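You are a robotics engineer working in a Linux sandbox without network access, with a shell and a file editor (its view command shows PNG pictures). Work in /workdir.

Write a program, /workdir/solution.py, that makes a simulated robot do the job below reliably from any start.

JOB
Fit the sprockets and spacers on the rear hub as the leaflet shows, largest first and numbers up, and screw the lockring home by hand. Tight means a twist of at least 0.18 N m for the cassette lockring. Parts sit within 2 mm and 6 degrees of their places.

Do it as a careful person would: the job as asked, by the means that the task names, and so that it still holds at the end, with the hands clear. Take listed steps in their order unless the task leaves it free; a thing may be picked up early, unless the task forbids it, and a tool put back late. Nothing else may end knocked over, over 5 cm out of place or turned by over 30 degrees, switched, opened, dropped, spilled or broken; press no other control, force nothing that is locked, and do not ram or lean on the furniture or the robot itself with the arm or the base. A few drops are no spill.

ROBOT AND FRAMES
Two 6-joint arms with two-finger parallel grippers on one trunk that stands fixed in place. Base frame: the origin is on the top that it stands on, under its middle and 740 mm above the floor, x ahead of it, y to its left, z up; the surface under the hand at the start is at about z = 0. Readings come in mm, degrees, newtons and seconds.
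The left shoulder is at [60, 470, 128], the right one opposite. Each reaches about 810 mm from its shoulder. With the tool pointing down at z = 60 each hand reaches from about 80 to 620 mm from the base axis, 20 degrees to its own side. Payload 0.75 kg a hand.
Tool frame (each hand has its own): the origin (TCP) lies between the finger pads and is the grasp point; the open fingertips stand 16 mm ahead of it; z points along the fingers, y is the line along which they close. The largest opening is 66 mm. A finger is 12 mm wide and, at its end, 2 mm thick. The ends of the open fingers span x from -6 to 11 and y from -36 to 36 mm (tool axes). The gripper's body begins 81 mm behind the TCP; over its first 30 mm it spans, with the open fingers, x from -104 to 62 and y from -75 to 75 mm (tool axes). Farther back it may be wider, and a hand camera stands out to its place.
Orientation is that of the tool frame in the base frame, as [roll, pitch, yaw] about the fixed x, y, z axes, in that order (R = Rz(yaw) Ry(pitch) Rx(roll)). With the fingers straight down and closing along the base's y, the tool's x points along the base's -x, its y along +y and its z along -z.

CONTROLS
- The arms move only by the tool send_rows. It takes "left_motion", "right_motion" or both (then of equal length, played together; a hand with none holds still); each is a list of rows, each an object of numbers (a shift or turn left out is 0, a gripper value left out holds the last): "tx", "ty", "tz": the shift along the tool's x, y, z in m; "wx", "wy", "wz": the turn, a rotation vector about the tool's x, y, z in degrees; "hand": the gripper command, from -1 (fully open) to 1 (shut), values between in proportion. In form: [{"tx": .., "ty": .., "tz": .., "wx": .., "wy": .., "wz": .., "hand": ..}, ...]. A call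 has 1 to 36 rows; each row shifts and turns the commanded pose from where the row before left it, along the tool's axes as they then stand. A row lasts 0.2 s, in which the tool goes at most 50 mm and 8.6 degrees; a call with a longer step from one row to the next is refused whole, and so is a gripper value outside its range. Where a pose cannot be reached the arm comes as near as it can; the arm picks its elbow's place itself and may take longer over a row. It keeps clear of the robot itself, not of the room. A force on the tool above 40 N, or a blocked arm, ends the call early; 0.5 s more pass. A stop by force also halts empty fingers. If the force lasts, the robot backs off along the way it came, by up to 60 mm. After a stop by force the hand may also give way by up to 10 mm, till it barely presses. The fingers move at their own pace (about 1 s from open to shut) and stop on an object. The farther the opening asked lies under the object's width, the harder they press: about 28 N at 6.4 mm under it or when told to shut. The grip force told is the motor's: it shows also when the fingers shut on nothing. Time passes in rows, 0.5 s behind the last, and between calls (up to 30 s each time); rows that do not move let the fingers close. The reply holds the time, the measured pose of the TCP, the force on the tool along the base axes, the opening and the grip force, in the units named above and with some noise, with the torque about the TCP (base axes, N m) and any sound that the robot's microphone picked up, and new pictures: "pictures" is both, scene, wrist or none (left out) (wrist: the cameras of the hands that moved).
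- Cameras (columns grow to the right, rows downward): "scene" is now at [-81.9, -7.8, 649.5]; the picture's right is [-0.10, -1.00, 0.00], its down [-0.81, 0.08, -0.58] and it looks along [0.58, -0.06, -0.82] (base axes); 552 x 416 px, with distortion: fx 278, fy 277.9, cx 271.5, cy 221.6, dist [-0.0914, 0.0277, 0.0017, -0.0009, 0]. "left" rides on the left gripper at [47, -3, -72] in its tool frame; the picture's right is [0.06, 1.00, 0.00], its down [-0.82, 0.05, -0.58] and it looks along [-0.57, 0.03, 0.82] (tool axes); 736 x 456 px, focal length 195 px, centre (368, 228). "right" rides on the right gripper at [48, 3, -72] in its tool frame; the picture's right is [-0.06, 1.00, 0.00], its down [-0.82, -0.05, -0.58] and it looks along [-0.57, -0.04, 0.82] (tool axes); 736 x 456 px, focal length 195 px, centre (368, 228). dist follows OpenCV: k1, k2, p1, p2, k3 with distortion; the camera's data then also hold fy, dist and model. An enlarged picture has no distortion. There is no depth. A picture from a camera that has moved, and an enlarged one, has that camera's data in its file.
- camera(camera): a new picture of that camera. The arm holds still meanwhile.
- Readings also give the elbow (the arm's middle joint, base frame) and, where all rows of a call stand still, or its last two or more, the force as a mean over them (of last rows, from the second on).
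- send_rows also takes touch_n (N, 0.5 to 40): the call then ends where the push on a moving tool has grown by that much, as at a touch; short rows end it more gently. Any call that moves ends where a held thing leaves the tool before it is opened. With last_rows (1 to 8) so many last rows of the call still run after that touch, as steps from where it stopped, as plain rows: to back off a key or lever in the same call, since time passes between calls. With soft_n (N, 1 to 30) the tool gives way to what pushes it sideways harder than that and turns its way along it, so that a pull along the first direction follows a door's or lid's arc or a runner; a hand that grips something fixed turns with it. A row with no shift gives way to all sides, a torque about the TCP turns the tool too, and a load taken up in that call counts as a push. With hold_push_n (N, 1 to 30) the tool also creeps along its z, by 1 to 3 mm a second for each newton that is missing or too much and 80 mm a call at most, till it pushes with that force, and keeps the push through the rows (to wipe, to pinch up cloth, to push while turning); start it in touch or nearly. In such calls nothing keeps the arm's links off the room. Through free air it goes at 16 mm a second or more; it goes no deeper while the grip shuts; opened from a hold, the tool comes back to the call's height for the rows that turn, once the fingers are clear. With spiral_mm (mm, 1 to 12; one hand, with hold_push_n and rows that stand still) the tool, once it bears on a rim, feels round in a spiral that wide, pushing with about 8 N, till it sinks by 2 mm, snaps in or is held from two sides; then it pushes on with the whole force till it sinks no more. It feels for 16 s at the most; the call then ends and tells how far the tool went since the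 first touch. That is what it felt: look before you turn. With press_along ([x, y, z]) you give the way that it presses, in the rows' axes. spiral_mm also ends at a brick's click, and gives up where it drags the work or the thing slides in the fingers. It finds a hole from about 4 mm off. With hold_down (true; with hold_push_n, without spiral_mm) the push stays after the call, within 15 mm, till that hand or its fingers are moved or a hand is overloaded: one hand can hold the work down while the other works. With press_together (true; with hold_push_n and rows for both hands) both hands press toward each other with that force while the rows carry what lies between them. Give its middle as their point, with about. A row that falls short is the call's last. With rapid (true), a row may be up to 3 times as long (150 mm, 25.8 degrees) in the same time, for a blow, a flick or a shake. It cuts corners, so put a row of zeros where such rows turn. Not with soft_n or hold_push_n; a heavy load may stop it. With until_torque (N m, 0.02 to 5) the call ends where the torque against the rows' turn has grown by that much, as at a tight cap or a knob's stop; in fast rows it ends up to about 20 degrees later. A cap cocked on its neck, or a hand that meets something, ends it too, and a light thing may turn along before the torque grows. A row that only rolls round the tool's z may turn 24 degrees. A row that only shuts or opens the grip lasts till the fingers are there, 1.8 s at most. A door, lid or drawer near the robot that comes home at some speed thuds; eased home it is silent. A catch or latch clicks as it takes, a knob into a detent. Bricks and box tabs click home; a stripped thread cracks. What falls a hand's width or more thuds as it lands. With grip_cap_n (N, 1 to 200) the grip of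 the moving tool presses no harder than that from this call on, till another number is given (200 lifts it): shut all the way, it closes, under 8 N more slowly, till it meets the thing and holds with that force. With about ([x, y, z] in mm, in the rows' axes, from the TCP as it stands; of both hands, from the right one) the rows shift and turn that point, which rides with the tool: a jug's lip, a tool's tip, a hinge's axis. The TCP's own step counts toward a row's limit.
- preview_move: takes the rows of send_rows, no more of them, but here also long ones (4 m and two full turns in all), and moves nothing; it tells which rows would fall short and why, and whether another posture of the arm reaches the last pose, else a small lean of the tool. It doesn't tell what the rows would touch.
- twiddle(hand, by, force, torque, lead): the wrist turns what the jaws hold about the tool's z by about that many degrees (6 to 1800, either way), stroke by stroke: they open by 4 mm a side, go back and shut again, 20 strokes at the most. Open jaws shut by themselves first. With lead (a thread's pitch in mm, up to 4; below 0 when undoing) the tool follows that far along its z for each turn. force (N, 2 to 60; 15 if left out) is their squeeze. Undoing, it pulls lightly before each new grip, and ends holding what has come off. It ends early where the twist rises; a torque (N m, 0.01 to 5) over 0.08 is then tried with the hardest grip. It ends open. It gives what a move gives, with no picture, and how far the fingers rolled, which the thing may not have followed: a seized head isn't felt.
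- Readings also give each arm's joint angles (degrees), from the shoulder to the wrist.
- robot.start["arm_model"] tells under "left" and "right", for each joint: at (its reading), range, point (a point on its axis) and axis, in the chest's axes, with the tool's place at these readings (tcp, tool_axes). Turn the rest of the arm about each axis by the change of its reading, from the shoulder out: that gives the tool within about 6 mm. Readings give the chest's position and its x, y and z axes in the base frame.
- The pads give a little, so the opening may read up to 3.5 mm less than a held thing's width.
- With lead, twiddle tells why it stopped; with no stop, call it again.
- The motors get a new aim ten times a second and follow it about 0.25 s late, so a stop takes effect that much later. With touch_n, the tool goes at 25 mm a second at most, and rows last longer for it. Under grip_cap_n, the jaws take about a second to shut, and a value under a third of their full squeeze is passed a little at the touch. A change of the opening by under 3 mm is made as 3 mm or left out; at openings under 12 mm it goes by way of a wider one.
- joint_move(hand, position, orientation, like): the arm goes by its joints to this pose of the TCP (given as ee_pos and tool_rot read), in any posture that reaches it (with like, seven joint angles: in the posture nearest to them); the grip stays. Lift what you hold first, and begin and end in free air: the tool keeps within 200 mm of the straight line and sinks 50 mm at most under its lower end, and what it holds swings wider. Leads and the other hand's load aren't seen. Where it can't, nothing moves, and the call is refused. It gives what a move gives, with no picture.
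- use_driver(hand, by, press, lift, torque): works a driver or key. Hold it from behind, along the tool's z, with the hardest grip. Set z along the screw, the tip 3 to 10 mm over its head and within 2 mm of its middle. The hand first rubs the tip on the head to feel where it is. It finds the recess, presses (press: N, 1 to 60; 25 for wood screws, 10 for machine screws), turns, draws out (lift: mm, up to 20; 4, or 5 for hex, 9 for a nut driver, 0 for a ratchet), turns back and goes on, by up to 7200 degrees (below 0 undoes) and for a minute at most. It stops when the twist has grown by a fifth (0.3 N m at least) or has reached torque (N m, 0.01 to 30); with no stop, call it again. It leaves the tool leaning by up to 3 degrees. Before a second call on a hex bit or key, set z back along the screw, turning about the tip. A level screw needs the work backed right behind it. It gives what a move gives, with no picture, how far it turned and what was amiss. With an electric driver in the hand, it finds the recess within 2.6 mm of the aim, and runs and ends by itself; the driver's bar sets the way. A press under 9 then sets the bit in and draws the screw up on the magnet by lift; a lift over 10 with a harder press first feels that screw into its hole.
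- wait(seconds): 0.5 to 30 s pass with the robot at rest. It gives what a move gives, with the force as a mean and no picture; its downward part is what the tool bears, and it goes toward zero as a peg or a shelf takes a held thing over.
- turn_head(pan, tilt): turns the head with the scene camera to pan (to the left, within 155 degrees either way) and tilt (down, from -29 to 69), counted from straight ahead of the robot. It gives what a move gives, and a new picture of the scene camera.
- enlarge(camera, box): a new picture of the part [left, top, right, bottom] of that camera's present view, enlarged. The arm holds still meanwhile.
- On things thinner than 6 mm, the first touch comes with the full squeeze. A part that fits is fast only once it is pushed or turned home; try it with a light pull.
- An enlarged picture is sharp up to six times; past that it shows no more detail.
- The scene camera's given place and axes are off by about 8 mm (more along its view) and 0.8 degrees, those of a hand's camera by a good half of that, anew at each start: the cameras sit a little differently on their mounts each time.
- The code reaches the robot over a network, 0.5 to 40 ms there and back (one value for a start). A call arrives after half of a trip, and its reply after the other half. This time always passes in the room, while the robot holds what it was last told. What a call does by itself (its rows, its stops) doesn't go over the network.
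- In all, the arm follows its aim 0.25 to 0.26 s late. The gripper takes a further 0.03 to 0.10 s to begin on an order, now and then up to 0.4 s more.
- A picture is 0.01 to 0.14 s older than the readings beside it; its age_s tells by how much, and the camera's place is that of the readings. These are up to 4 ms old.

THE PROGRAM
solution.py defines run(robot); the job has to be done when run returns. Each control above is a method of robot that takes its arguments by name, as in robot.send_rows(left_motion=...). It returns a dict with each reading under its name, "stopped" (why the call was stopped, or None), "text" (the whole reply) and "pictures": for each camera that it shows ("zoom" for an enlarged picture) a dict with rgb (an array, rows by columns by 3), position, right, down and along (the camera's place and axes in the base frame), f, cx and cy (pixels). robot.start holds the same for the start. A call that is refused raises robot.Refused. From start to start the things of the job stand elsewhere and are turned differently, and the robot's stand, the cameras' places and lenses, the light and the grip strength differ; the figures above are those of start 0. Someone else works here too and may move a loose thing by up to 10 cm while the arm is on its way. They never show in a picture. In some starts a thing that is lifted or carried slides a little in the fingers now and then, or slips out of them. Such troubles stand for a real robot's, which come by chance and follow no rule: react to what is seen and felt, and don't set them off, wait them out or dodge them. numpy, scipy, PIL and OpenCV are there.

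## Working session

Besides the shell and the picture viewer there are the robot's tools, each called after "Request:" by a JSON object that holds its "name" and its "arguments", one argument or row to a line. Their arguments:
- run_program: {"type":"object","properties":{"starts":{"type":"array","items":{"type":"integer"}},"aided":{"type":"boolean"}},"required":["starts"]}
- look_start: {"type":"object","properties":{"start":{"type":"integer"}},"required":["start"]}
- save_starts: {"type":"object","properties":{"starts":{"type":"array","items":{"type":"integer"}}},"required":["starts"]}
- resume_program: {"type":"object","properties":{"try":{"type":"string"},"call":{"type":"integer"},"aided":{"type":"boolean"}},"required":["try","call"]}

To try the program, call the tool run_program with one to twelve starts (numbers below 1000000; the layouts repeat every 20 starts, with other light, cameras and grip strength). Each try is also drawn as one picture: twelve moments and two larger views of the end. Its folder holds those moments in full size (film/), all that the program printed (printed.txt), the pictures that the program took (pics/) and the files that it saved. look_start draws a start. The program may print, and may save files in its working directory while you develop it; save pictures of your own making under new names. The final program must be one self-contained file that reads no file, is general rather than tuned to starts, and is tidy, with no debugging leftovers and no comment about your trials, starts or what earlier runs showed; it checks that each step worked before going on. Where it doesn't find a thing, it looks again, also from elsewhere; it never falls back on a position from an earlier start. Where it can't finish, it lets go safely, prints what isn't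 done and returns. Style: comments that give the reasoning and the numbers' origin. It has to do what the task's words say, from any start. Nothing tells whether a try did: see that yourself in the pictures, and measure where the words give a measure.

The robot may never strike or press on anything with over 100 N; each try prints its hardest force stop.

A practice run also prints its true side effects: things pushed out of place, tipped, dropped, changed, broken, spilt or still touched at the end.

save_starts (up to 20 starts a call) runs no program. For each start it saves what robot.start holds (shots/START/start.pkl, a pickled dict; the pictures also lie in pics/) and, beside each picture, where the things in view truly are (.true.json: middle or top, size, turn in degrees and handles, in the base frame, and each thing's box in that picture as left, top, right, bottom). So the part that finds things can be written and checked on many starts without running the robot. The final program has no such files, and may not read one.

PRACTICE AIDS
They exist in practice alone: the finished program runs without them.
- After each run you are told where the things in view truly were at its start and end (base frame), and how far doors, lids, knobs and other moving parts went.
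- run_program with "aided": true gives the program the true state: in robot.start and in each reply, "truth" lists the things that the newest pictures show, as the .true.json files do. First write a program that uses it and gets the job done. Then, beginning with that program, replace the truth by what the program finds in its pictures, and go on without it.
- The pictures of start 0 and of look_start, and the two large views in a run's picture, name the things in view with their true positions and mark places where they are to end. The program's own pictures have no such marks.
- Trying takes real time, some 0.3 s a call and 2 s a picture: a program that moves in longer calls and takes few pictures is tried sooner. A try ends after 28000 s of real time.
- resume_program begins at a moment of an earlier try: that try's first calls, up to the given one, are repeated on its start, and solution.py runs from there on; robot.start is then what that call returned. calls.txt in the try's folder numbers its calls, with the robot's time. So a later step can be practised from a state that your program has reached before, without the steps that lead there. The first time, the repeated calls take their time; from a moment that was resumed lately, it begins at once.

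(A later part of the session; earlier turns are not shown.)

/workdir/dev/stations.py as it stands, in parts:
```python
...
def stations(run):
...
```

View /tmp/a.png

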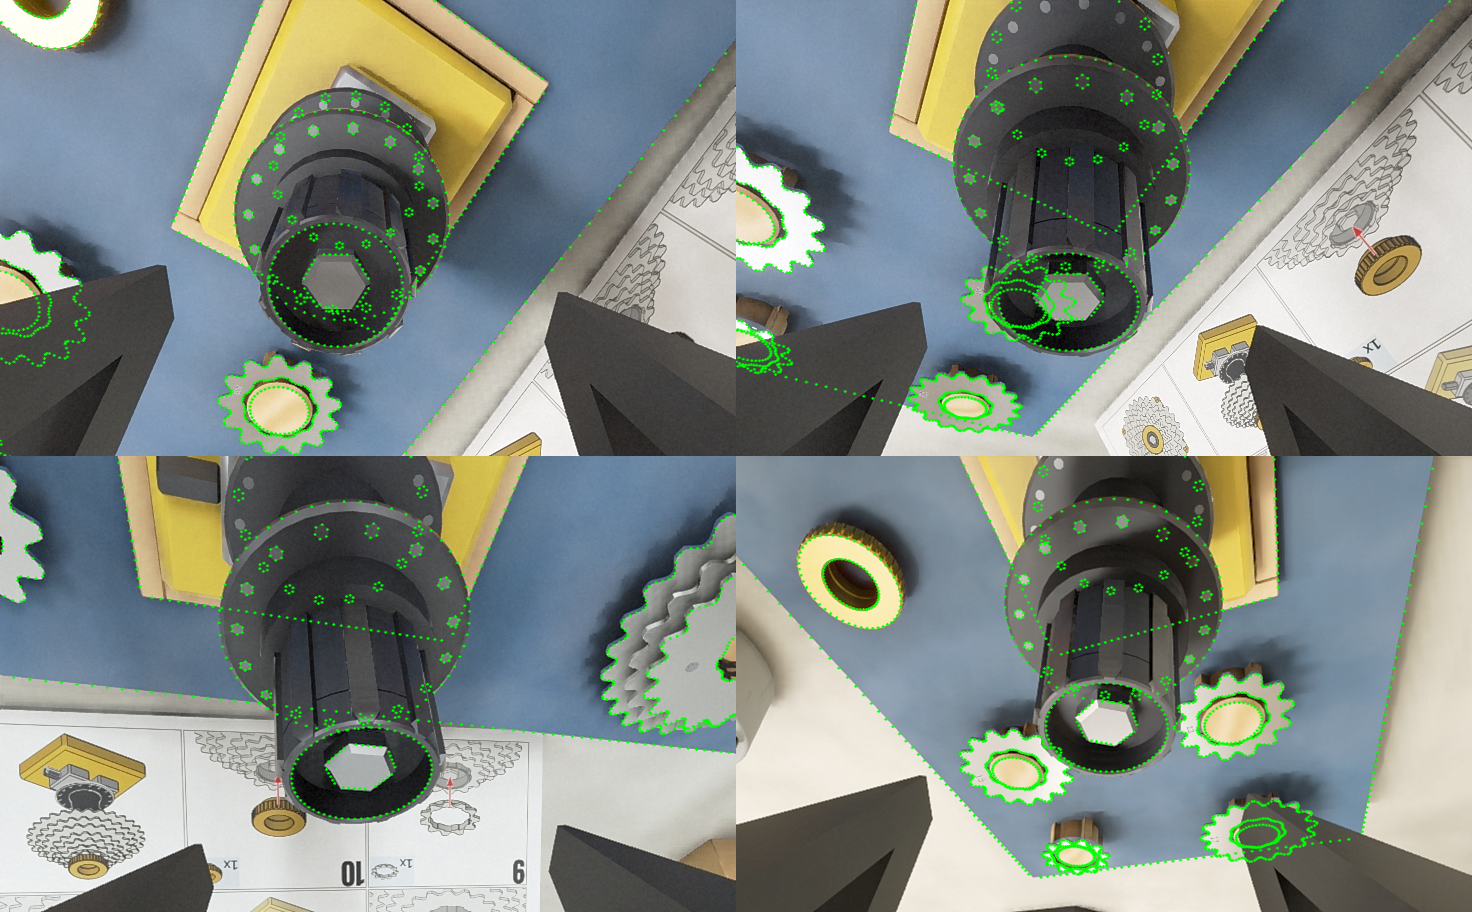

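```bash
cd /workdir; ls; ls dev runs; wc -l dev/*.py; cat dev/kin.py dev/base2.py
```

```text
dev
pics
runs
shots
solution.py
start0
dev:
ba.py
base.py
base2.py
board0.py
e1.py
e2.py
e3.py
e4.py
e5.py
kin.py
mont.py
par.json
stations.py
vis.py

runs:
002_start1
003_start0
004_start0
005_start0
006_start2
006_start9
007_start3
007_start9
008_start3
  113 dev/ba.py
   48 dev/base.py
   49 dev/base2.py
   67 dev/board0.py
   22 dev/e1.py
   34 dev/e2.py
   46 dev/e3.py
   50 dev/e4.py
   28 dev/e5.py
   36 dev/kin.py
   11 dev/mont.py
   37 dev/stations.py
   56 dev/vis.py
  597 total
import numpy as np
from scipy.spatial.transform import Rotation as Rot
def rv2m(v):
    return Rot.from_rotvec(v).as_matrix()
def m2rv(R):
    return Rot.from_matrix(R).as_rotvec()
def T_of(p, R):
    T = np.eye(4); T[:3, :3] = R; T[:3, 3] = p; return T
class Kin:
    def __init__(s, start, h):
        m = start['arm_model'][h]; k = [0, 1, 3, 4, 5, 6]
        C = np.array(start['chest axes']).T; c = np.array(start['chest position'])
        s.q0 = np.radians(np.array(m['at'])[k]); s.lim = np.radians(np.array(m['range'])[k])
        s.pt = np.array(m['point'])[k] @ C.T + c
        s.ax = np.array(m['axis'])[k] @ C.T; s.ax /= np.linalg.norm(s.ax, axis=1)[:, None]
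        U, _, V = np.linalg.svd(C @ np.array(m['tool_axes']).T)
        s.T0 = T_of(C @ np.array(m['tcp']) + c, U @ V)
    def fk(s, q, jac=False):
        T = np.eye(4); ax = []; pt = []
        for a, p, d in zip(s.ax, s.pt, q - s.q0):
            ax.append(T[:3, :3] @ a); pt.append(T[:3, :3] @ p + T[:3, 3])
            R = rv2m(a * d); T = T @ T_of(p - R @ p, R)
        T = T @ s.T0
        if not jac: return T
        ax = np.array(ax); pt = np.array(pt)
        return T, np.vstack([np.cross(ax, T[:3, 3] - pt).T, ax.T])
    def ik(s, T, q, n=60):
        q = q.copy()
        for i in range(n):
            F, J = s.fk(q, True)
            e = np.r_[T[:3, 3] - F[:3, 3], 200 * m2rv(T[:3, :3] @ F[:3, :3].T)]
            if np.linalg.norm(e) < 1e-3: break
            J = J * np.array([1, 1, 1, 200, 200, 200])[:, None]
            d = np.linalg.solve(J.T @ J + 1.0 * np.eye(6), J.T @ e)
            q = np.clip(q + d * min(1, 0.3 / np.abs(d).max()), s.lim[:, 0], s.lim[:, 1])
        return q, np.linalg.norm(e)
import cv2, pickle, time
np.set_printoptions(precision=2, suppress=True, linewidth=160)
def rot_of(rpy):
    return Rot.from_euler('xyz', rpy, degrees=True).as_matrix()
def down(yaw=0.0, lean=0.0):
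    return Rot.from_euler('z', yaw, degrees=True).as_matrix() @ Rot.from_euler('y', -lean, degrees=True).as_matrix() @ np.diag([-1.0, 1.0, -1.0])
def proj(pic, P):
    d = np.array(P, float) - pic['position']
    z = d @ pic['along']
    return np.array([pic['cx'] + pic['f'] * (d @ pic['right']) / z, pic['cy'] + pic['f'] * (d @ pic['down']) / z])
class Bot:
    def __init__(s, robot):
        s.r = robot; s.last = robot.start; s.log = [('start', {}, robot.start)]
        s.K = {h: Kin(robot.start, h) for h in ('left', 'right')}
        s.qc = {h: s.q(h) for h in s.K}
    def T(s, h):
        return T_of(s.last[h + '_ee_pos'], rot_of(s.last[h + '_tool_rot']))
    def q(s, h):
        return s.K[h].ik(s.T(h), np.radians(np.array(s.last[h + '_joint angles'])[[0, 1, 3, 4, 5, 6]]))[0]
    def call(s, name, **k):
        r = getattr(s.r, name)(**k)
        if 'left_ee_pos' in r: s.last = r
        else: r = {**{a: v for a, v in s.last.items() if a not in ('truth', 'pictures')}, **r}
        s.log.append((name, k, dict(r, qc=dict(s.qc))))
        return r
    def play(s, h, path, hand=None, still=0, **k):
        K = s.K[h]; rows = []; T0 = K.fk(s.qc[h])
        for q in path:
            T = K.fk(q); t = T0[:3, :3].T @ (T[:3, 3] - T0[:3, 3]) / 1000; w = np.degrees(m2rv(T0[:3, :3].T @ T[:3, :3])); T0 = T
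            rows.append(dict(tx=t[0], ty=t[1], tz=t[2], wx=w[0], wy=w[1], wz=w[2])); s.qc[h] = q
        rows += [{} for _ in range(still)]
        if hand is not None: rows[0]['hand'] = hand
        while rows:
            r = s.call('send_rows', **{h + '_motion': rows[:36]}, **k); rows = rows[36:]
            if r['stopped']: print('stopped', r['stopped']); break
        if np.abs(s.q(h) - s.qc[h]).max() > np.radians(3): print('OFF', h, np.degrees(s.qc[h] - s.q(h)), r['text'][-400:]); raise RuntimeError
        return r
    def ok(s, q):
        return np.degrees(q[2]) > 24 and np.degrees(q[4]) > 14 and np.degrees(q[2]) < 158
    def go(s, h, p, R, **k):
        K = s.K[h]; T0 = K.fk(s.qc[h]); p = np.array(p, float)
        rv = m2rv(T0[:3, :3].T @ R); n = int(max(1, np.ceil(np.linalg.norm(p - T0[:3, 3]) / 35), np.ceil(np.degrees(np.linalg.norm(rv)) / 7)))
        q = s.qc[h]; path = []
        for t in np.arange(1, n + 1) / n:
            q, e = K.ik(T_of(T0[:3, 3] * (1 - t) + p * t, T0[:3, :3] @ rv2m(rv * t)), q); path.append(q)
            if e > .1 or not s.ok(q): print('skip', h, p, np.degrees(q), e); return None
        return s.play(h, path, **k)
    def save(s):
        pickle.dump(s.log, open('log.pkl', 'wb'))
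```

```bash
cd /workdir; cat dev/vis.py dev/board0.py dev/stations.py; cat dev/par.json
```

```text
import numpy as np, cv2
from kin import *
def inv(T):
    return T_of(-T[:3, :3].T @ T[:3, 3], T[:3, :3].T)
def xf(T, P):
    return P @ T[:3, :3].T + T[:3, 3]
def step_T(d):
    return T_of(d[:3], rv2m(d[3:6]))
class View:
    def __init__(s, pic):
        s.rgb = pic['rgb']; s.f, s.c = pic['f'], np.array([pic['cx'], pic['cy']]) - 0.5
        U, _, V = np.linalg.svd(np.array([pic['right'], pic['down'], pic['along']]).T)
        s.T = T_of(pic['position'], U @ V); s.h, s.w = s.rgb.shape[:2]
        s.cache = {}
    def px(s, P):
        return s.c + s.f * P[..., :2] / np.maximum(P[..., 2:], 1e-3)
    def img(s, sigma):
        if sigma not in s.cache: s.cache[sigma] = cv2.GaussianBlur(s.rgb.astype(np.float32), (0, 0), sigma)
        return s.cache[sigma]
    def at(s, uv, sigma=0.8):
        sh = uv.shape[:-1]; u = uv.reshape(-1, 2).astype(np.float32); n = len(u)
        u = np.vstack([u, np.zeros((-n % 1024, 2), np.float32)]).reshape(-1, 1024, 2)
        return cv2.remap(s.img(sigma), u, None, cv2.INTER_LINEAR, borderMode=cv2.BORDER_REPLICATE).reshape(-1, 3)[:n].reshape(*sh, 3)
    def inside(s, uv, m=0):
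        return (uv[..., 0] > m) & (uv[..., 1] > m) & (uv[..., 0] < s.w - 1 - m) & (uv[..., 1] < s.h - 1 - m)
def circle(r, z, n=48, c=(0, 0)):
    a = np.arange(n) * 2 * np.pi / n
    N = np.c_[np.cos(a), np.sin(a), 0 * a]
    return N * r + [c[0], c[1], z], N
def polygon(V, z, step, margin=0.0):
    V = np.array(V, float); P = []; N = []
    for a, b in zip(V, np.roll(V, -1, 0)):
        L = np.linalg.norm(b - a); d = (b - a) / L
        n = max(1, int(round((L - 2 * margin) / step)))
        for t in margin + (np.arange(n) + .5) / n * (L - 2 * margin):
            P.append([*(a + d * t), z]); N.append([d[1], -d[0], 0])
    return np.array(P), np.array(N)
def rect(x0, x1, y0, y1):
    return [(x0, y0), (x1, y0), (x1, y1), (x0, y1)]
def outline(v, T, P, N):
    Pc = xf(T, P); uv = v.px(Pc)
    t = v.px(xf(T, P + 0.01 * np.cross([0, 0, 1], N))) - uv
    n = np.c_[t[:, 1], -t[:, 0]]; n /= np.linalg.norm(n, axis=1, keepdims=True) + 1e-12
    n *= np.sign(np.sum(n * (v.px(xf(T, P + 0.01 * N)) - uv), 1))[:, None]
    return Pc, uv, n
def draw(v, T, P, col=(0, 255, 0), img=None, sc=1):
    if img is None: img = cv2.resize(v.rgb, None, fx=sc, fy=sc, interpolation=cv2.INTER_CUBIC)
    Pc = xf(T, P)
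    for u in (v.px(Pc)[Pc[:, 2] > 5] + .5) * sc - .5:
        if abs(u).max() < 5000: cv2.circle(img, (int(round(u[0] * 16)), int(round(u[1] * 16))), 12, col, -1, cv2.LINE_AA, 4)
    return img
def rectify(v, T, z, half, res=0.1, c=(0, 0)):
    g = np.arange(-half, half, res) + res / 2
    Y, X = np.meshgrid(-g, -g)   # up = +x, left = +y
    uv = v.px(xf(T, np.dstack([X + c[0], Y + c[1], 0 * X + z]))).astype(np.float32)
    return cv2.remap(v.rgb, uv, None, cv2.INTER_CUBIC)
from vis import *
import pickle
PEGS = {'s1':(-80,89),'s2':(-80,157),'s3':(-80,225),'17':(60,-215),'15':(-65,-115),'13':(55,-110),'11':(-65,-210)}
def blue(c): return (c[...,2]-c[...,0])/(c.sum(-1)+40)
def lum(c): return c.mean(-1)
def model(rp=14.0):
    P,N=polygon(rect(-130,130,-270,270),30,6,5); G=[0]*len(P)
    for k,c in PEGS.items():
        p,n=circle(rp,52,24,c); P=np.vstack([P,p]);N=np.vstack([N,n]);G+=[1]*len(p)
    return P,N,np.array(G)
def feat(c,G):
    f=np.where(G.reshape(-1,*[1]*(c.ndim-2))==0,blue(c)*4,(c[...,0]-c[...,2]+0.3*c[...,1])/130)
    return f
def coarse(v,T,P,N,G):
    best=[]
    for rz in np.radians(np.arange(-8,9,2)):
      for tz in (-12,0,12):
        T1=T_of([0,0,tz],rv2m([0,0,rz]))@T
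        for rx in np.radians(np.arange(-8,8.1,1.6)):
            for ry in np.radians(np.arange(-8,8.1,1.6)):
                T2=T_of([0,0,0],rv2m([rx,ry,0]))@T1
                Pc,uv,n=outline(v,T2,P,N); ok=v.inside(uv,4)&(Pc[:,2]>20)
                a=v.at(uv-4*n,2.0);b=v.at(uv+4*n,2.0)
                s=np.clip(feat(a,G)-feat(b,G),0,.5)*(lum(b)>45)
                best.append((s[ok].sum(),T2))
    best.sort(key=lambda x:-x[0]); return [b[1] for b in best[:3]]
def match(v,T,P,N,G,span):
    Pc,uv,n=outline(v,T,P,N)
    s=np.arange(-span-1,span+1.01,.5)
    c=v.at(uv[:,None]+s[None,:,None]*n[:,None],0.7)
    f=feat(c,G); g=f[:,:-2]-f[:,2:]
    k=np.argmax(g[:,1:-1],1)+1; i=np.arange(len(P))
    # refine on plain colour difference
    gl=np.linalg.norm(c[:,:-2]-c[:,2:],axis=2)
    for _ in range(2):
        k=np.clip(k+(gl[i,k+1]>gl[i,k])-1*(gl[i,k-1]>gl[i,k]),1,gl.shape[1]-2)
    a,b,cc=gl[i,k-1],gl[i,k],gl[i,k+1]
    o=s[k+1]+.5*np.clip(.5*(a-cc)/np.minimum(a-2*b+cc,-1e-6),-1,1)
    out=c[i,np.minimum(k+7,c.shape[1]-1)]
    ok=v.inside(uv,span+2)&(Pc[:,2]>20)&(g[i,k]>.07)&((lum(out)>60)|(G==1))
    return uv+o[:,None]*n,n,ok
def refine(v,T,P,N,G,spans=(10,6,4,2,2)):
    for span in spans:
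        m,n,ok=match(v,T,P,N,G,span)
        for it in range(4):
            Pc=xf(T,P);r=np.sum((v.px(Pc)-m)*n,1)
            g=np.c_[n,-(n*Pc[:,:2]).sum(1)/Pc[:,2]]*v.f/Pc[:,2:]
            J=np.c_[g,np.cross(Pc,g)]
            w=ok/(1+(r/(span*.15))**2)**2
            d=-np.linalg.solve(J.T@(J*w[:,None])+np.diag([.002]*3+[10]*3),J.T@(w*r))
            T=step_T(d)@T
    return T,(ok&(abs(r)<.6)).sum(),np.linalg.inv(J.T@(J*w[:,None])+1e-6*np.eye(6))
if __name__=='__main__':
    import sys
    run=sys.argv[1]
    L=pickle.load(open(f'/workdir/runs/{run}/log.pkl','rb'))
    B=[t['centre'] for t in L[0][2]['truth'] if 'board' in t['name']][0]; TB=T_of([B[0],B[1],0],np.eye(3))
    P,N,G=model(); out={}
    for i,(nm,k,r) in enumerate(L):
        if nm!='camera' or k['camera']=='scene': continue
        v=View(r['pictures'][k['camera']]); T0=inv(v.T)@TB
        res=[refine(v,T,P,N,G) for T in coarse(v,T0,P[::2],N[::2],G[::2])]
        T,n,C=max(res,key=lambda x:x[1]); out[i]=(T,n,C)
        W=TB@inv(T)
        print(i,k['camera'],n,'dp',(W[:3,3]-v.T[:3,3]).round(1),'dr',np.degrees(m2rv(W[:3,:3]@v.T[:3,:3].T)).round(2),'sd',np.sqrt(np.diag(C)[:3].max()).round(2))
        cv2.imwrite(f'/tmp/b_{run}_{i:03d}.png',draw(v,T,P)[...,::-1])
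    pickle.dump(out,open(f'/workdir/runs/{run}/poses.pkl','wb'))
from board0 import *
import sys
np.set_printoptions(precision=2,suppress=True,linewidth=170)
def stations(run):
    L=pickle.load(open(f'/workdir/runs/{run}/log.pkl','rb'))
    B=[t['centre'] for t in L[0][2]['truth'] if 'board' in t['name']][0]; TB=T_of([B[0],B[1],0],np.eye(3))
    S=[]
    for i,(nm,k,r) in enumerate(L):
        if nm=='camera' and k['camera']!='scene':
            S.append(dict(i=i,h=k['camera'],r=r,wide=View(r['pictures'][k['camera']]),zoom={},TB=TB))
        if nm=='enlarge' and S and k['camera']!='scene': S[-1]['zoom'][k.get('item','f')]=View(r['pictures']['zoom'])
    return L,S
if __name__=='__main__':
    run=sys.argv[1]; L,S=stations(run); P,N,G=model()
    from scipy.optimize import least_squares
    out={}
    for h in ('left','right'):
        K=Kin(L[0][2],h); SS=[s for s in S if s['h']==h]
        for s in SS:
            v=s['wide']; T0=inv(v.T)@s['TB']
            s['T'],s['n'],s['C']=max([refine(v,T,P,N,G) for T in coarse(v,T0,P[::3],N[::3],G[::3])],key=lambda x:x[1])
            s['Tt']=T_of(s['r'][h+'_ee_pos'],Rot.from_euler('xyz',s['r'][h+'_tool_rot'],degrees=True).as_matrix())
            s['q']=K.ik(s['Tt'],np.radians(np.array(s['r'][h+'_joint angles'])[[0,1,3,4,5,6]]))[0]
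        def pred(x,s): return inv(K.fk(s['q']+x[:6])@inv(s['Tt'])@s['wide'].T@step_T(x[6:12]))@s['TB']
        def res(x):
            R=[x/np.r_[[.05]*6,[6]*3,[.01]*3]]
            for s in SS:
                D=s['T']@inv(pred(x,s)); R.append(np.r_[D[:3,3]/2,m2rv(D[:3,:3])/.008])
            return np.concatenate(R)
        x=least_squares(res,np.zeros(12),loss='cauchy',x_scale='jac').x
        print(h,np.degrees(x[:6]),x[6:9],np.degrees(x[9:]))
        for s in SS:
            T,n,C=refine(s['wide'],pred(x,s),P,N,G,(6,4,2,2))
            if n<s['n']: T,n=s['T'],s['n']
            D=T@inv(pred(x,s)); out[s['i']]=T
            if len(s['zoom'])>1: print(s['i'],n,D[:3,3],np.degrees(m2rv(D[:3,:3])))
    pickle.dump(out,open(f'/workdir/runs/{run}/poses.pkl','wb'))
{"R17": 36.22757654382108, "R15": 32.22795532762257, "R13": 28.23764897668176, "R11": 24.19211871704284, "R28": 58.36222976165689, "R21": 44.23103112443451, "z17": 49.946988554277574, "z11": 53.00803637582498, "z28": 50.28148394455313, "z21": 60.27725564051022, "ri": 16.253594195961373, "ro": 17.442331572251547, "hw": 10.091024685872808, "rp": 13.459063481376795, "zp": 52.0, "so": 20.811456632838297, "si": 17.7, "zs": 50.7802269084149, "lo": 19.06182227835337, "li": 10.40900883105381, "zl": 44.07515653140918, "fx": 49.23526405592946, "fy": 59.08826542897813, "zf": 37.54448475265405, "gx": 41.0, "gy": 51.0, "hex": 7.611084421058989, "zh": 150.28897413462494, "rimi": 14.131298317540608, "rimo": 16.0, "zr": 153.018398267979, "dR": 25.033086003415697, "dr": 1.2745547860655104, "zd": 113.42937074218757, "fR": 28.964548851998057, "zF": 112.16281391518626, "dR2": 25.439088398458733, "zd2": 60.079898683421945, "bx": 130.0, "by": 270.0, "f0": 5.159347093741514, "f1": 4.966922554193391, "f2": 4.566922554193328, "f3": 3.6180709694240916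, "f4": 2.180603625497857, "f5": 0.933438103422619, "f6": 0.05, "f7": 0}
```

View /workdir/start0/pics/000_scene.png

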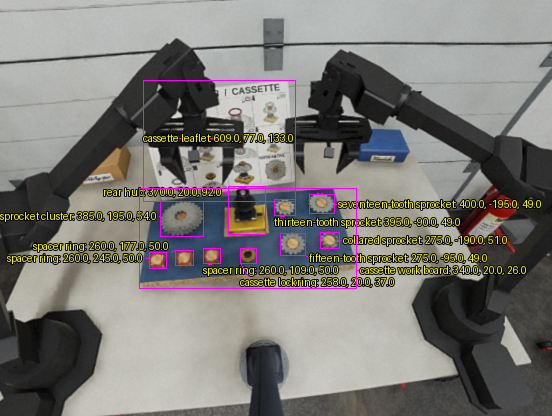

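```bash
cd /workdir; cat dev/ba.py; cat dev/e4.py; cat dev/mont.py; ls runs/007_start3/pics | wc -l; ls pics | head
```

```text
from stations import *
import json,os
A0=-np.pi/2
def pol(r,a): return np.c_[r*np.cos(a),r*np.sin(a)]
KN=np.array([0,.06,.12,.18,.25,.32,.38,.44,.5])
def teeth(n,R,f,z,c,per=(0,.09,.2,.3,.45)):
    def pt(u):
        w=np.abs(u-np.round(u)); return pol(R-np.interp(w,KN,f),A0+u*2*np.pi/n)
    per=np.array(per); u=(np.arange(n)[:,None]+np.r_[-per[:0:-1],per][None]).ravel()
    P=pt(u); t=pt(u+.015)-pt(u-.015); t/=np.linalg.norm(t,axis=1)[:,None]
    return np.c_[P+c,0*u+z],np.c_[t[:,1],-t[:,0],0*u]
def bore(ri,ro,hw,z,c):
    P=[];N=[]
    for k in range(9):
        a=A0+k*2*np.pi/9
        for r,d in ((ro,-5),(ro,0),(ro,5),(ri,15),(ri,20),(ri,25)):
            b=a+np.radians(d); P.append([r*np.cos(b),r*np.sin(b)]);N.append([-np.cos(b),-np.sin(b)])
        for s in (-1,1):
            b=a+s*np.radians(hw); P.append([16.9*np.cos(b),16.9*np.sin(b)]);N.append([s*np.sin(b),-s*np.cos(b)])
    P=np.array(P);return np.c_[P+c,0*P[:,0]+z],np.c_[N,0*P[:,0]]
def dots(R,r,z,c,ph):
    P=[];N=[]
    for k in range(16):
        p,n=circle(r,z,6,np.array(c)+pol(R,ph+k*np.pi/8)[0]);P.append(p);N.append(n)
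    return np.vstack(P),np.vstack(N)
PAR=dict(R17=35.6,R15=31.6,R13=27.6,R11=23.6,R28=57.7,R21=43.6,z17=49.9,z11=53.,z28=49.9,z21=60.,ri=16.2,ro=17.6,hw=10.,rp=13.9,zp=52.,
 so=21.,si=17.7,zs=50.5,lo=18.6,li=10.3,zl=44.,fx=49.,fy=59.,zf=38.,gx=41.,gy=51.,hex=6.5,zh=151.,rimi=14.6,rimo=16.,zr=153.,dR=26.,dr=1.2,zd=113.,fR=29.8,zF=113.,dR2=26.,zd2=64.,bx=130.,by=270.,
 **{f'f{i}':v for i,v in enumerate([4.8,4.6,4.2,3.2,2.0,.9,.05,0,0][:8])})
if os.path.exists('par.json'): PAR.update(json.load(open('par.json')))
def groups(p):
    f=[p[f'f{i}'] for i in range(7)]+[0,0]; G={}
    G['board']=polygon(rect(-p['bx'],p['bx'],-p['by'],p['by']),30,6.05,5)
    for k,c in PEGS.items():
        G['peg'+k]=circle(p['rp'],p['zp'],40,c)
        if k[0]=='s': G['so'+k]=circle(p['so'],p['zs'],48,c)
        else:
            z=p['z11'] if k=='11' else p['z17']
            G['t'+k]=teeth(int(k),p['R'+k],f,z,c); G['b'+k]=bore(p['ri'],p['ro'],p['hw'],z,c)
    G['t28']=teeth(28,p['R28'],f,p['z28'],(45,175));G['t21']=teeth(21,p['R21'],f,p['z21'],(45,175));G['b21']=bore(p['ri'],p['ro'],p['hw'],p['z21'],(45,175))
    G['lo']=circle(p['lo'],p['zl'],48,(-82,0));G['li']=circle(p['li'],p['zl'],48,(-82,0))
    P,N=polygon(rect(-49,49,-59,59),0,3,2);G['frame']=(P*[p['fx']/49,p['fy']/59,0]+[30,0,p['zf']],N)
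    P,N=polygon(pol(1,A0+np.arange(6)*np.pi/3),0,.15,.1);G['hex']=(P*p['hex']+[30,0,p['zh']],N)
    G['rimi']=circle(p['rimi'],p['zr'],60,(30,0))
    G['dots']=dots(p['dR'],p['dr'],p['zd'],(30,0),0);G['dots2']=dots(p['dR2'],p['dr'],p['zd2'],(30,0),np.pi/16*PH2)
    G['flange']=circle(p['fR'],p['zF'],60,(30,0))
    return G
PH2=0
def find(v,T,P,N,span,sign=0):
    Pc,uv,n=outline(v,T,P,N); s=np.arange(-span-1,span+1.01,.5)
    c=v.at(uv[:,None]+s[None,:,None]*n[:,None],.8); d=c[:,:-2]-c[:,2:]; g=np.linalg.norm(d,axis=2)
    if sign: g=g*(d.sum(2)*sign>0)
    pk=(g[:,1:-1]>=g[:,:-2])&(g[:,1:-1]>=g[:,2:])
    k=np.argmax(pk*np.sqrt(g[:,1:-1])*np.exp(-.5*(s[2:-2]/span)**2),1)+1;i=np.arange(len(P))
    a,b,cc=g[i,k-1],g[i,k],g[i,k+1]; o=s[k+1]+.5*np.clip(.5*(a-cc)/np.minimum(a-2*b+cc,-1e-6),-1,1)
    return uv+o[:,None]*n,n,v.inside(uv,span+2)&(Pc[:,2]>20)&(b>5)&pk[i,k-1]
def load():
    ST=[]
    for run in ('007_start3','007_start9'):
        L,S=stations(run); fn=f'/workdir/runs/{run}/poses2.pkl'
        PO=pickle.load(open(fn if os.path.exists(fn) else fn.replace('2.pkl','.pkl'),'rb'))
        for s in S:
            if 'f' not in s['zoom']: s['T']=PO[s['i']];s['run']=run;ST.append(s)
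    return ST
SIGN={'hex':1,'dots':1,'dots2':1,'rimi':-1}
def adjust(ST,spans,free,skip=()):
    names=list(free)
    for span in spans:
        G=groups(PAR); dG=[groups({**PAR,k:PAR[k]+.001}) for k in names]
        M=[]
        for s in ST:
            m=[]
            for v in [s['wide']]+list(s['zoom'].values()):
                for g,(P,N) in G.items():
                    if g in skip or (v is s['wide'] and g!='board'): continue
                    Pc=xf(s['T'],P); ok=v.inside(v.px(Pc),2)&(Pc[:,2]>20)
                    if ok.sum()<6: continue
                    sc=v.f/np.median(Pc[ok,2])
                    if sc<2.5 and g not in('board','frame'): continue
                    sp=max(2,min(span*sc,30)); mm,n,ok=find(v,s['T'],P,N,round(sp),SIGN.get(g,0))
                    dP=np.stack([(d[g][0]-P)/.001 for d in dG],2) if names else np.zeros((len(P),3,0))
                    m.append((v,g,P[ok],dP[ok],mm[ok],n[ok],max(.35,sp*.2)))
            M.append(m)
        x=np.zeros(len(names))
        for it in range(5):
            H=np.eye(len(x))*1.;b=x*1.;back=[];stat={}
            for s,m in zip(ST,M):
                A=np.diag([.05]*3+[300]*3);B=np.zeros((6,len(x)));a=np.zeros(6);s['nin']=0
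                for v,g,P,dP,mm,n,sg in m:
                    Pc=xf(s['T'],P+dP@x);r=np.sum((v.px(Pc)-mm)*n,1)
                    gr=np.c_[n,-(n*Pc[:,:2]).sum(1)/Pc[:,2]]*v.f/Pc[:,2:];J=np.c_[gr,np.cross(Pc,gr)];Jx=np.einsum('ni,nik->nk',gr@s['T'][:3,:3],dP)
                    w=1/(1+(r/sg)**2)**2*4;A+=J.T@(J*w[:,None]);B+=J.T@(Jx*w[:,None]);a+=J.T@(w*r);H+=Jx.T@(Jx*w[:,None]);b+=Jx.T@(w*r)
                    stat.setdefault(g,[]).append(r);s['nin']+=(abs(r)<.5).sum()
                Ai=np.linalg.inv(A);H-=B.T@Ai@B;b-=B.T@Ai@a;back.append((Ai,B,a));s['C']=Ai
            dx=-np.linalg.solve(H,b) if len(x) else x;x=x+dx
            for s,(Ai,B,a) in zip(ST,back): s['T']=step_T(-Ai@(a+B@dx))@s['T']
        for k,d in zip(names,x): PAR[k]+=d
    print({g:'%.2f'%np.mean(abs(np.concatenate(r))<.6) for g,r in stat.items()})
    print({k:round(float(PAR[k]),2) for k in names})
def save(ST):
    json.dump(PAR,open('par.json','w'))
    for run in set(s['run'] for s in ST): pickle.dump({s['i']:s['T'] for s in ST if s['run']==run},open(f'/workdir/runs/{run}/poses2.pkl','wb'))
def show(ST,items):
    G=groups(PAR);P=np.vstack([g[0] for g in G.values()]);ims=[]
    for run,i,k in items:
        s=[s for s in ST if s['run'][-1]==run and s['i']==i][0];v=s['zoom'][k];im=(255*(v.rgb/255.)**.7).astype(np.uint8)
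        ims.append(cv2.resize(draw(v,s['T'],P,img=im),(736,456)))
    cv2.imwrite('/tmp/a.png',np.vstack([np.hstack(ims[j:j+2]) for j in range(0,len(ims),2)])[...,::-1])
if __name__=='__main__':
    ST=load(); HUB=('hex','rimi','dots','dots2','flange')
    adjust(ST,(2.5,1.5,1),[],HUB)
    adjust(ST,(1.2,.8,.6,.4),[k for k in PAR if k not in('zp','bx','by','f7')],HUB)
    save(ST); print([int(s['nin']) for s in ST])
    show(ST,[('9',56,'hub'),('9',62,'vise'),('9',281,'hub'),('3',74,'hub')])
def run(robot):
    b = Bot(robot)
    T = {t['name']: np.array(t['centre']) for t in robot.start['truth']}
    B = T['cassette work board'] * [1, 1, 0]
    rng = np.random.default_rng(0)
    IT = {'cl':(45,175,56,70),'s1':(-80,89,50,30),'s2':(-80,157,50,30),'s3':(-80,225,50,30),'17':(60,-215,50,45),'15':(-65,-115,50,42),'13':(55,-110,50,38),'11':(-65,-210,52,34),'lock':(-82,0,40,30),'hub':(30,0,140,36),'vise':(30,0,45,75)}
    def shot(h, items):
        r = b.call('camera', camera=h); pic = r['pictures'][h]
        for k in items.split():
            P = B + IT[k][:3]; z = (P - pic['position']) @ pic['along']
            if z < 30: continue
            c = proj(pic, P); half = np.clip(IT[k][3] * 195 / z + 22, 40, 220)
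            if not (0 < c[0] < 736 and 0 < c[1] < 456): continue
            hw = half / .62
            c = np.clip(c, [hw, half], [736-hw, 456-half])
            b.call('enlarge', camera=h, box=[c[0]-hw,c[1]-half,c[0]+hw,c[1]+half]); b.log[-1][1]['item'] = k
    try:
        b.go('right', [250, -330, 250], down())
        b.go('left', [250, 330, 250], down())
        b.call('camera', camera='scene')
        for h, sg in (('left', 1), ('right', -1)):
            if h == 'left':
                P = [([45,175,150],-30,0,'cl vise hub s2'),([30,195,125],-50,20,'cl vise hub'),([70,175,150],20,-20,'cl s1 s2 s3'),([-20,130,150],-30,0,'cl s1 s2 s3 lock vise'),
                 ([-80,157,100],0,0,'s1 s2 s3'),([-80,89,100],-60,20,'s1 lock 15 vise'),
                 ([-82,0,95],-30,0,'lock s1 15 vise'),([-82,0,90],-60,35,'lock 15 11'),([-60,0,200],-60,0,'lock 15 vise hub s1'),
                 ([30,0,190],-60,0,'hub vise lock 13'),([30,0,185],-60,25,'hub vise 13 17'),([30,0,185],-20,25,'hub vise cl 13'),([30,0,185],-110,25,'hub vise 15 lock'),
                 ([30,0,190],30,10,'hub vise cl lock'),([30,0,190],-170,5,'hub vise lock s1'),([0,40,190],-60,25,'hub vise lock 13 15')]
            else:
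                P = [([60,-215,100],0,0,'17 13'),([60,-215,95],40,30,'17 13 vise hub'),([85,-180,120],40,-20,'17 13 15 11'),
                 ([-65,-210,100],0,0,'11 15'),([-65,-210,90],60,30,'11 15 lock'),([-45,-170,120],60,-20,'11 15 13 17'),
                 ([-65,-115,100],20,0,'15 11 lock'),([-65,-115,90],60,30,'15 lock vise'),
                 ([55,-110,100],20,0,'13 17 vise'),([45,-120,95],50,30,'13 vise hub'),([0,-120,200],50,10,'13 17 15 vise hub lock'),
                 ([30,0,185],60,30,'hub vise cl s1'),([30,0,185],20,30,'hub vise 13'),([30,0,185],110,30,'hub vise s1 lock'),([0,-40,190],60,25,'hub vise lock cl')]
            for p, yaw, lean, it in P:
                if b.go(h, B + p, down(yaw, lean), still=2): shot(h, it)
            b.go(h, B + [0, sg*40, 190], down(-sg*60, 25))
            q0 = b.qc[h]
            for i in range(70):
                amp = np.radians([1.2, 1.6, 1.6, 2, 2, 2]); per = np.array([23, 34, 28, 19, 25, 21])
                q = q0 + amp * 2 / np.pi * np.arcsin(np.sin(2 * np.pi * (i + 1) / per))
                b.play(h, [q], still=2)
                if i % 4 == 3 and h == 'left': shot(h, 'vise')
            b.go(h, B + [-40, sg * 150, 170], down(0, 0))
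            for g in (-1, -0.5, 0, 0.5, 0.8, 1):
                b.play(h, [], hand=g, still=7)
                b.call('camera', camera=h)
                b.call('enlarge', camera=h, box=[248, 130, 488, 279])
            b.go(h, [250, sg * 330, 250], down(), hand=-1)
    finally:
        b.save()
import sys
from PIL import Image, ImageDraw
out=sys.argv[1]; cols=int(sys.argv[2]); sc=float(sys.argv[3]); fs=sys.argv[4:]
ims=[Image.open(f).convert('RGB') for f in fs]
ims=[i.resize((int(i.width*sc),int(i.height*sc)),Image.LANCZOS) for i in ims]
w=max(i.width for i in ims);h=max(i.height for i in ims)
W=Image.new('RGB',(w*cols,h*((len(ims)+cols-1)//cols)))
for k,(i,f) in enumerate(zip(ims,fs)):
    W.paste(i,(w*(k%cols),h*(k//cols)))
    ImageDraw.Draw(W).text((w*(k%cols)+3,h*(k//cols)+3),f.split('/')[-1],fill=(0,255,0))
W.save(out)
400
```

```bash
cd /workdir; cat > /tmp/v.py <<'E'
import sys; sys.path.insert(0,'/workdir/dev')
from stations import *
L,S=stations('007_start3')
for s in S:
    if len(s['zoom'])>1 or 'f' in s['zoom']: print(s['i'],s['h'],list(s['zoom']), s['r'][s['h']+'_opening'])
def g(i,k): 
    s=[s for s in S if s['i']==i][0]; return cv2.resize((s['wide'] if k=='w' else s['zoom'][k]).rgb,(736,456))
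import pickle
pickle.dump(None,open('/tmp/x','wb'))
E
python3 /tmp/v.py
```

```text
5 left ['cl', 'vise', 'hub'] 66.1
10 left ['cl', 'vise', 'hub'] 66.1
15 left ['cl', 's2', 's3'] 66.1
20 left ['cl', 's1', 's2', 'lock', 'vise'] 66.1
27 left ['s1', 's2', 's3'] 66.1
32 left ['s1', 'lock', '15', 'vise'] 66.1
38 left ['lock', 's1', '15', 'vise'] 66.1
44 left ['lock', '15', '11'] 66.1
49 left ['lock', '15', 'vise', 'hub', 's1'] 66.1
56 left ['hub', 'vise', 'lock', '13'] 66.1
62 left ['hub', 'vise', '13', '17'] 66.1
68 left ['hub', 'vise', 'cl', '13'] 66.1
74 left ['hub', 'vise', '15', 'lock'] 66.1
80 left ['hub', 'vise', 'cl'] 66.1
85 left ['hub', 'vise', 'lock', '13', '15'] 66.1
198 left ['f'] 66.1
201 left ['f'] 49.9
204 left ['f'] 33.1
207 left ['f'] 15.9
210 left ['f'] 6.1
213 left ['f'] 0.0
217 right ['17', '13'] 66.1
221 right ['17', '13', 'vise', 'hub'] 66.1
227 right ['17', '13', '15'] 66.1
232 right ['11', '15'] 66.1
236 right ['11', '15', 'lock'] 66.1
241 right ['11', '15', '13', '17'] 66.1
247 right ['15', '11', 'lock'] 66.1
252 right ['15', 'lock', 'vise'] 66.1
257 right ['13', '17', 'vise'] 66.1
262 right ['13', 'vise', 'hub'] 66.1
267 right ['13', '17', '15', 'vise', 'hub', 'lock'] 66.1
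275 right ['hub', 'vise', 'cl', 's1'] 66.1
281 right ['hub', 'vise', '13'] 66.1
286 right ['hub', 'vise', 's1', 'lock'] 66.1
292 right ['hub', 'vise', 'lock', 'cl'] 66.1
370 right ['f'] 66.1
373 right ['f'] 49.9
376 right ['f'] 33.1
379 right ['f'] 15.9
382 right ['f'] 6.1
385 right ['f'] 0.0
```

```bash
cd /workdir; cat > /tmp/v.py <<'E'
import sys; sys.path.insert(0,'/workdir/dev')
from stations import *
L,S=stations('007_start3')
def g(i,k): 
    s=[s for s in S if s['i']==i][0]; return cv2.resize((s['wide'] if k=='w' else s['zoom'][k]).rgb,(736,456))
def M(items,out):
    ims=[g(*x) for x in items]
    cv2.imwrite(out,np.vstack([np.hstack(ims[j:j+2]) for j in range(0,len(ims),2)])[...,::-1])
M([(198,'w'),(198,'f'),(204,'f'),(213,'f')],'/tmp/a.png')
M([(5,'cl'),(62,'hub'),(232,'11'),(38,'lock')],'/tmp/b.png')
E
python3 /tmp/v.py
```

```text
(no output)
```

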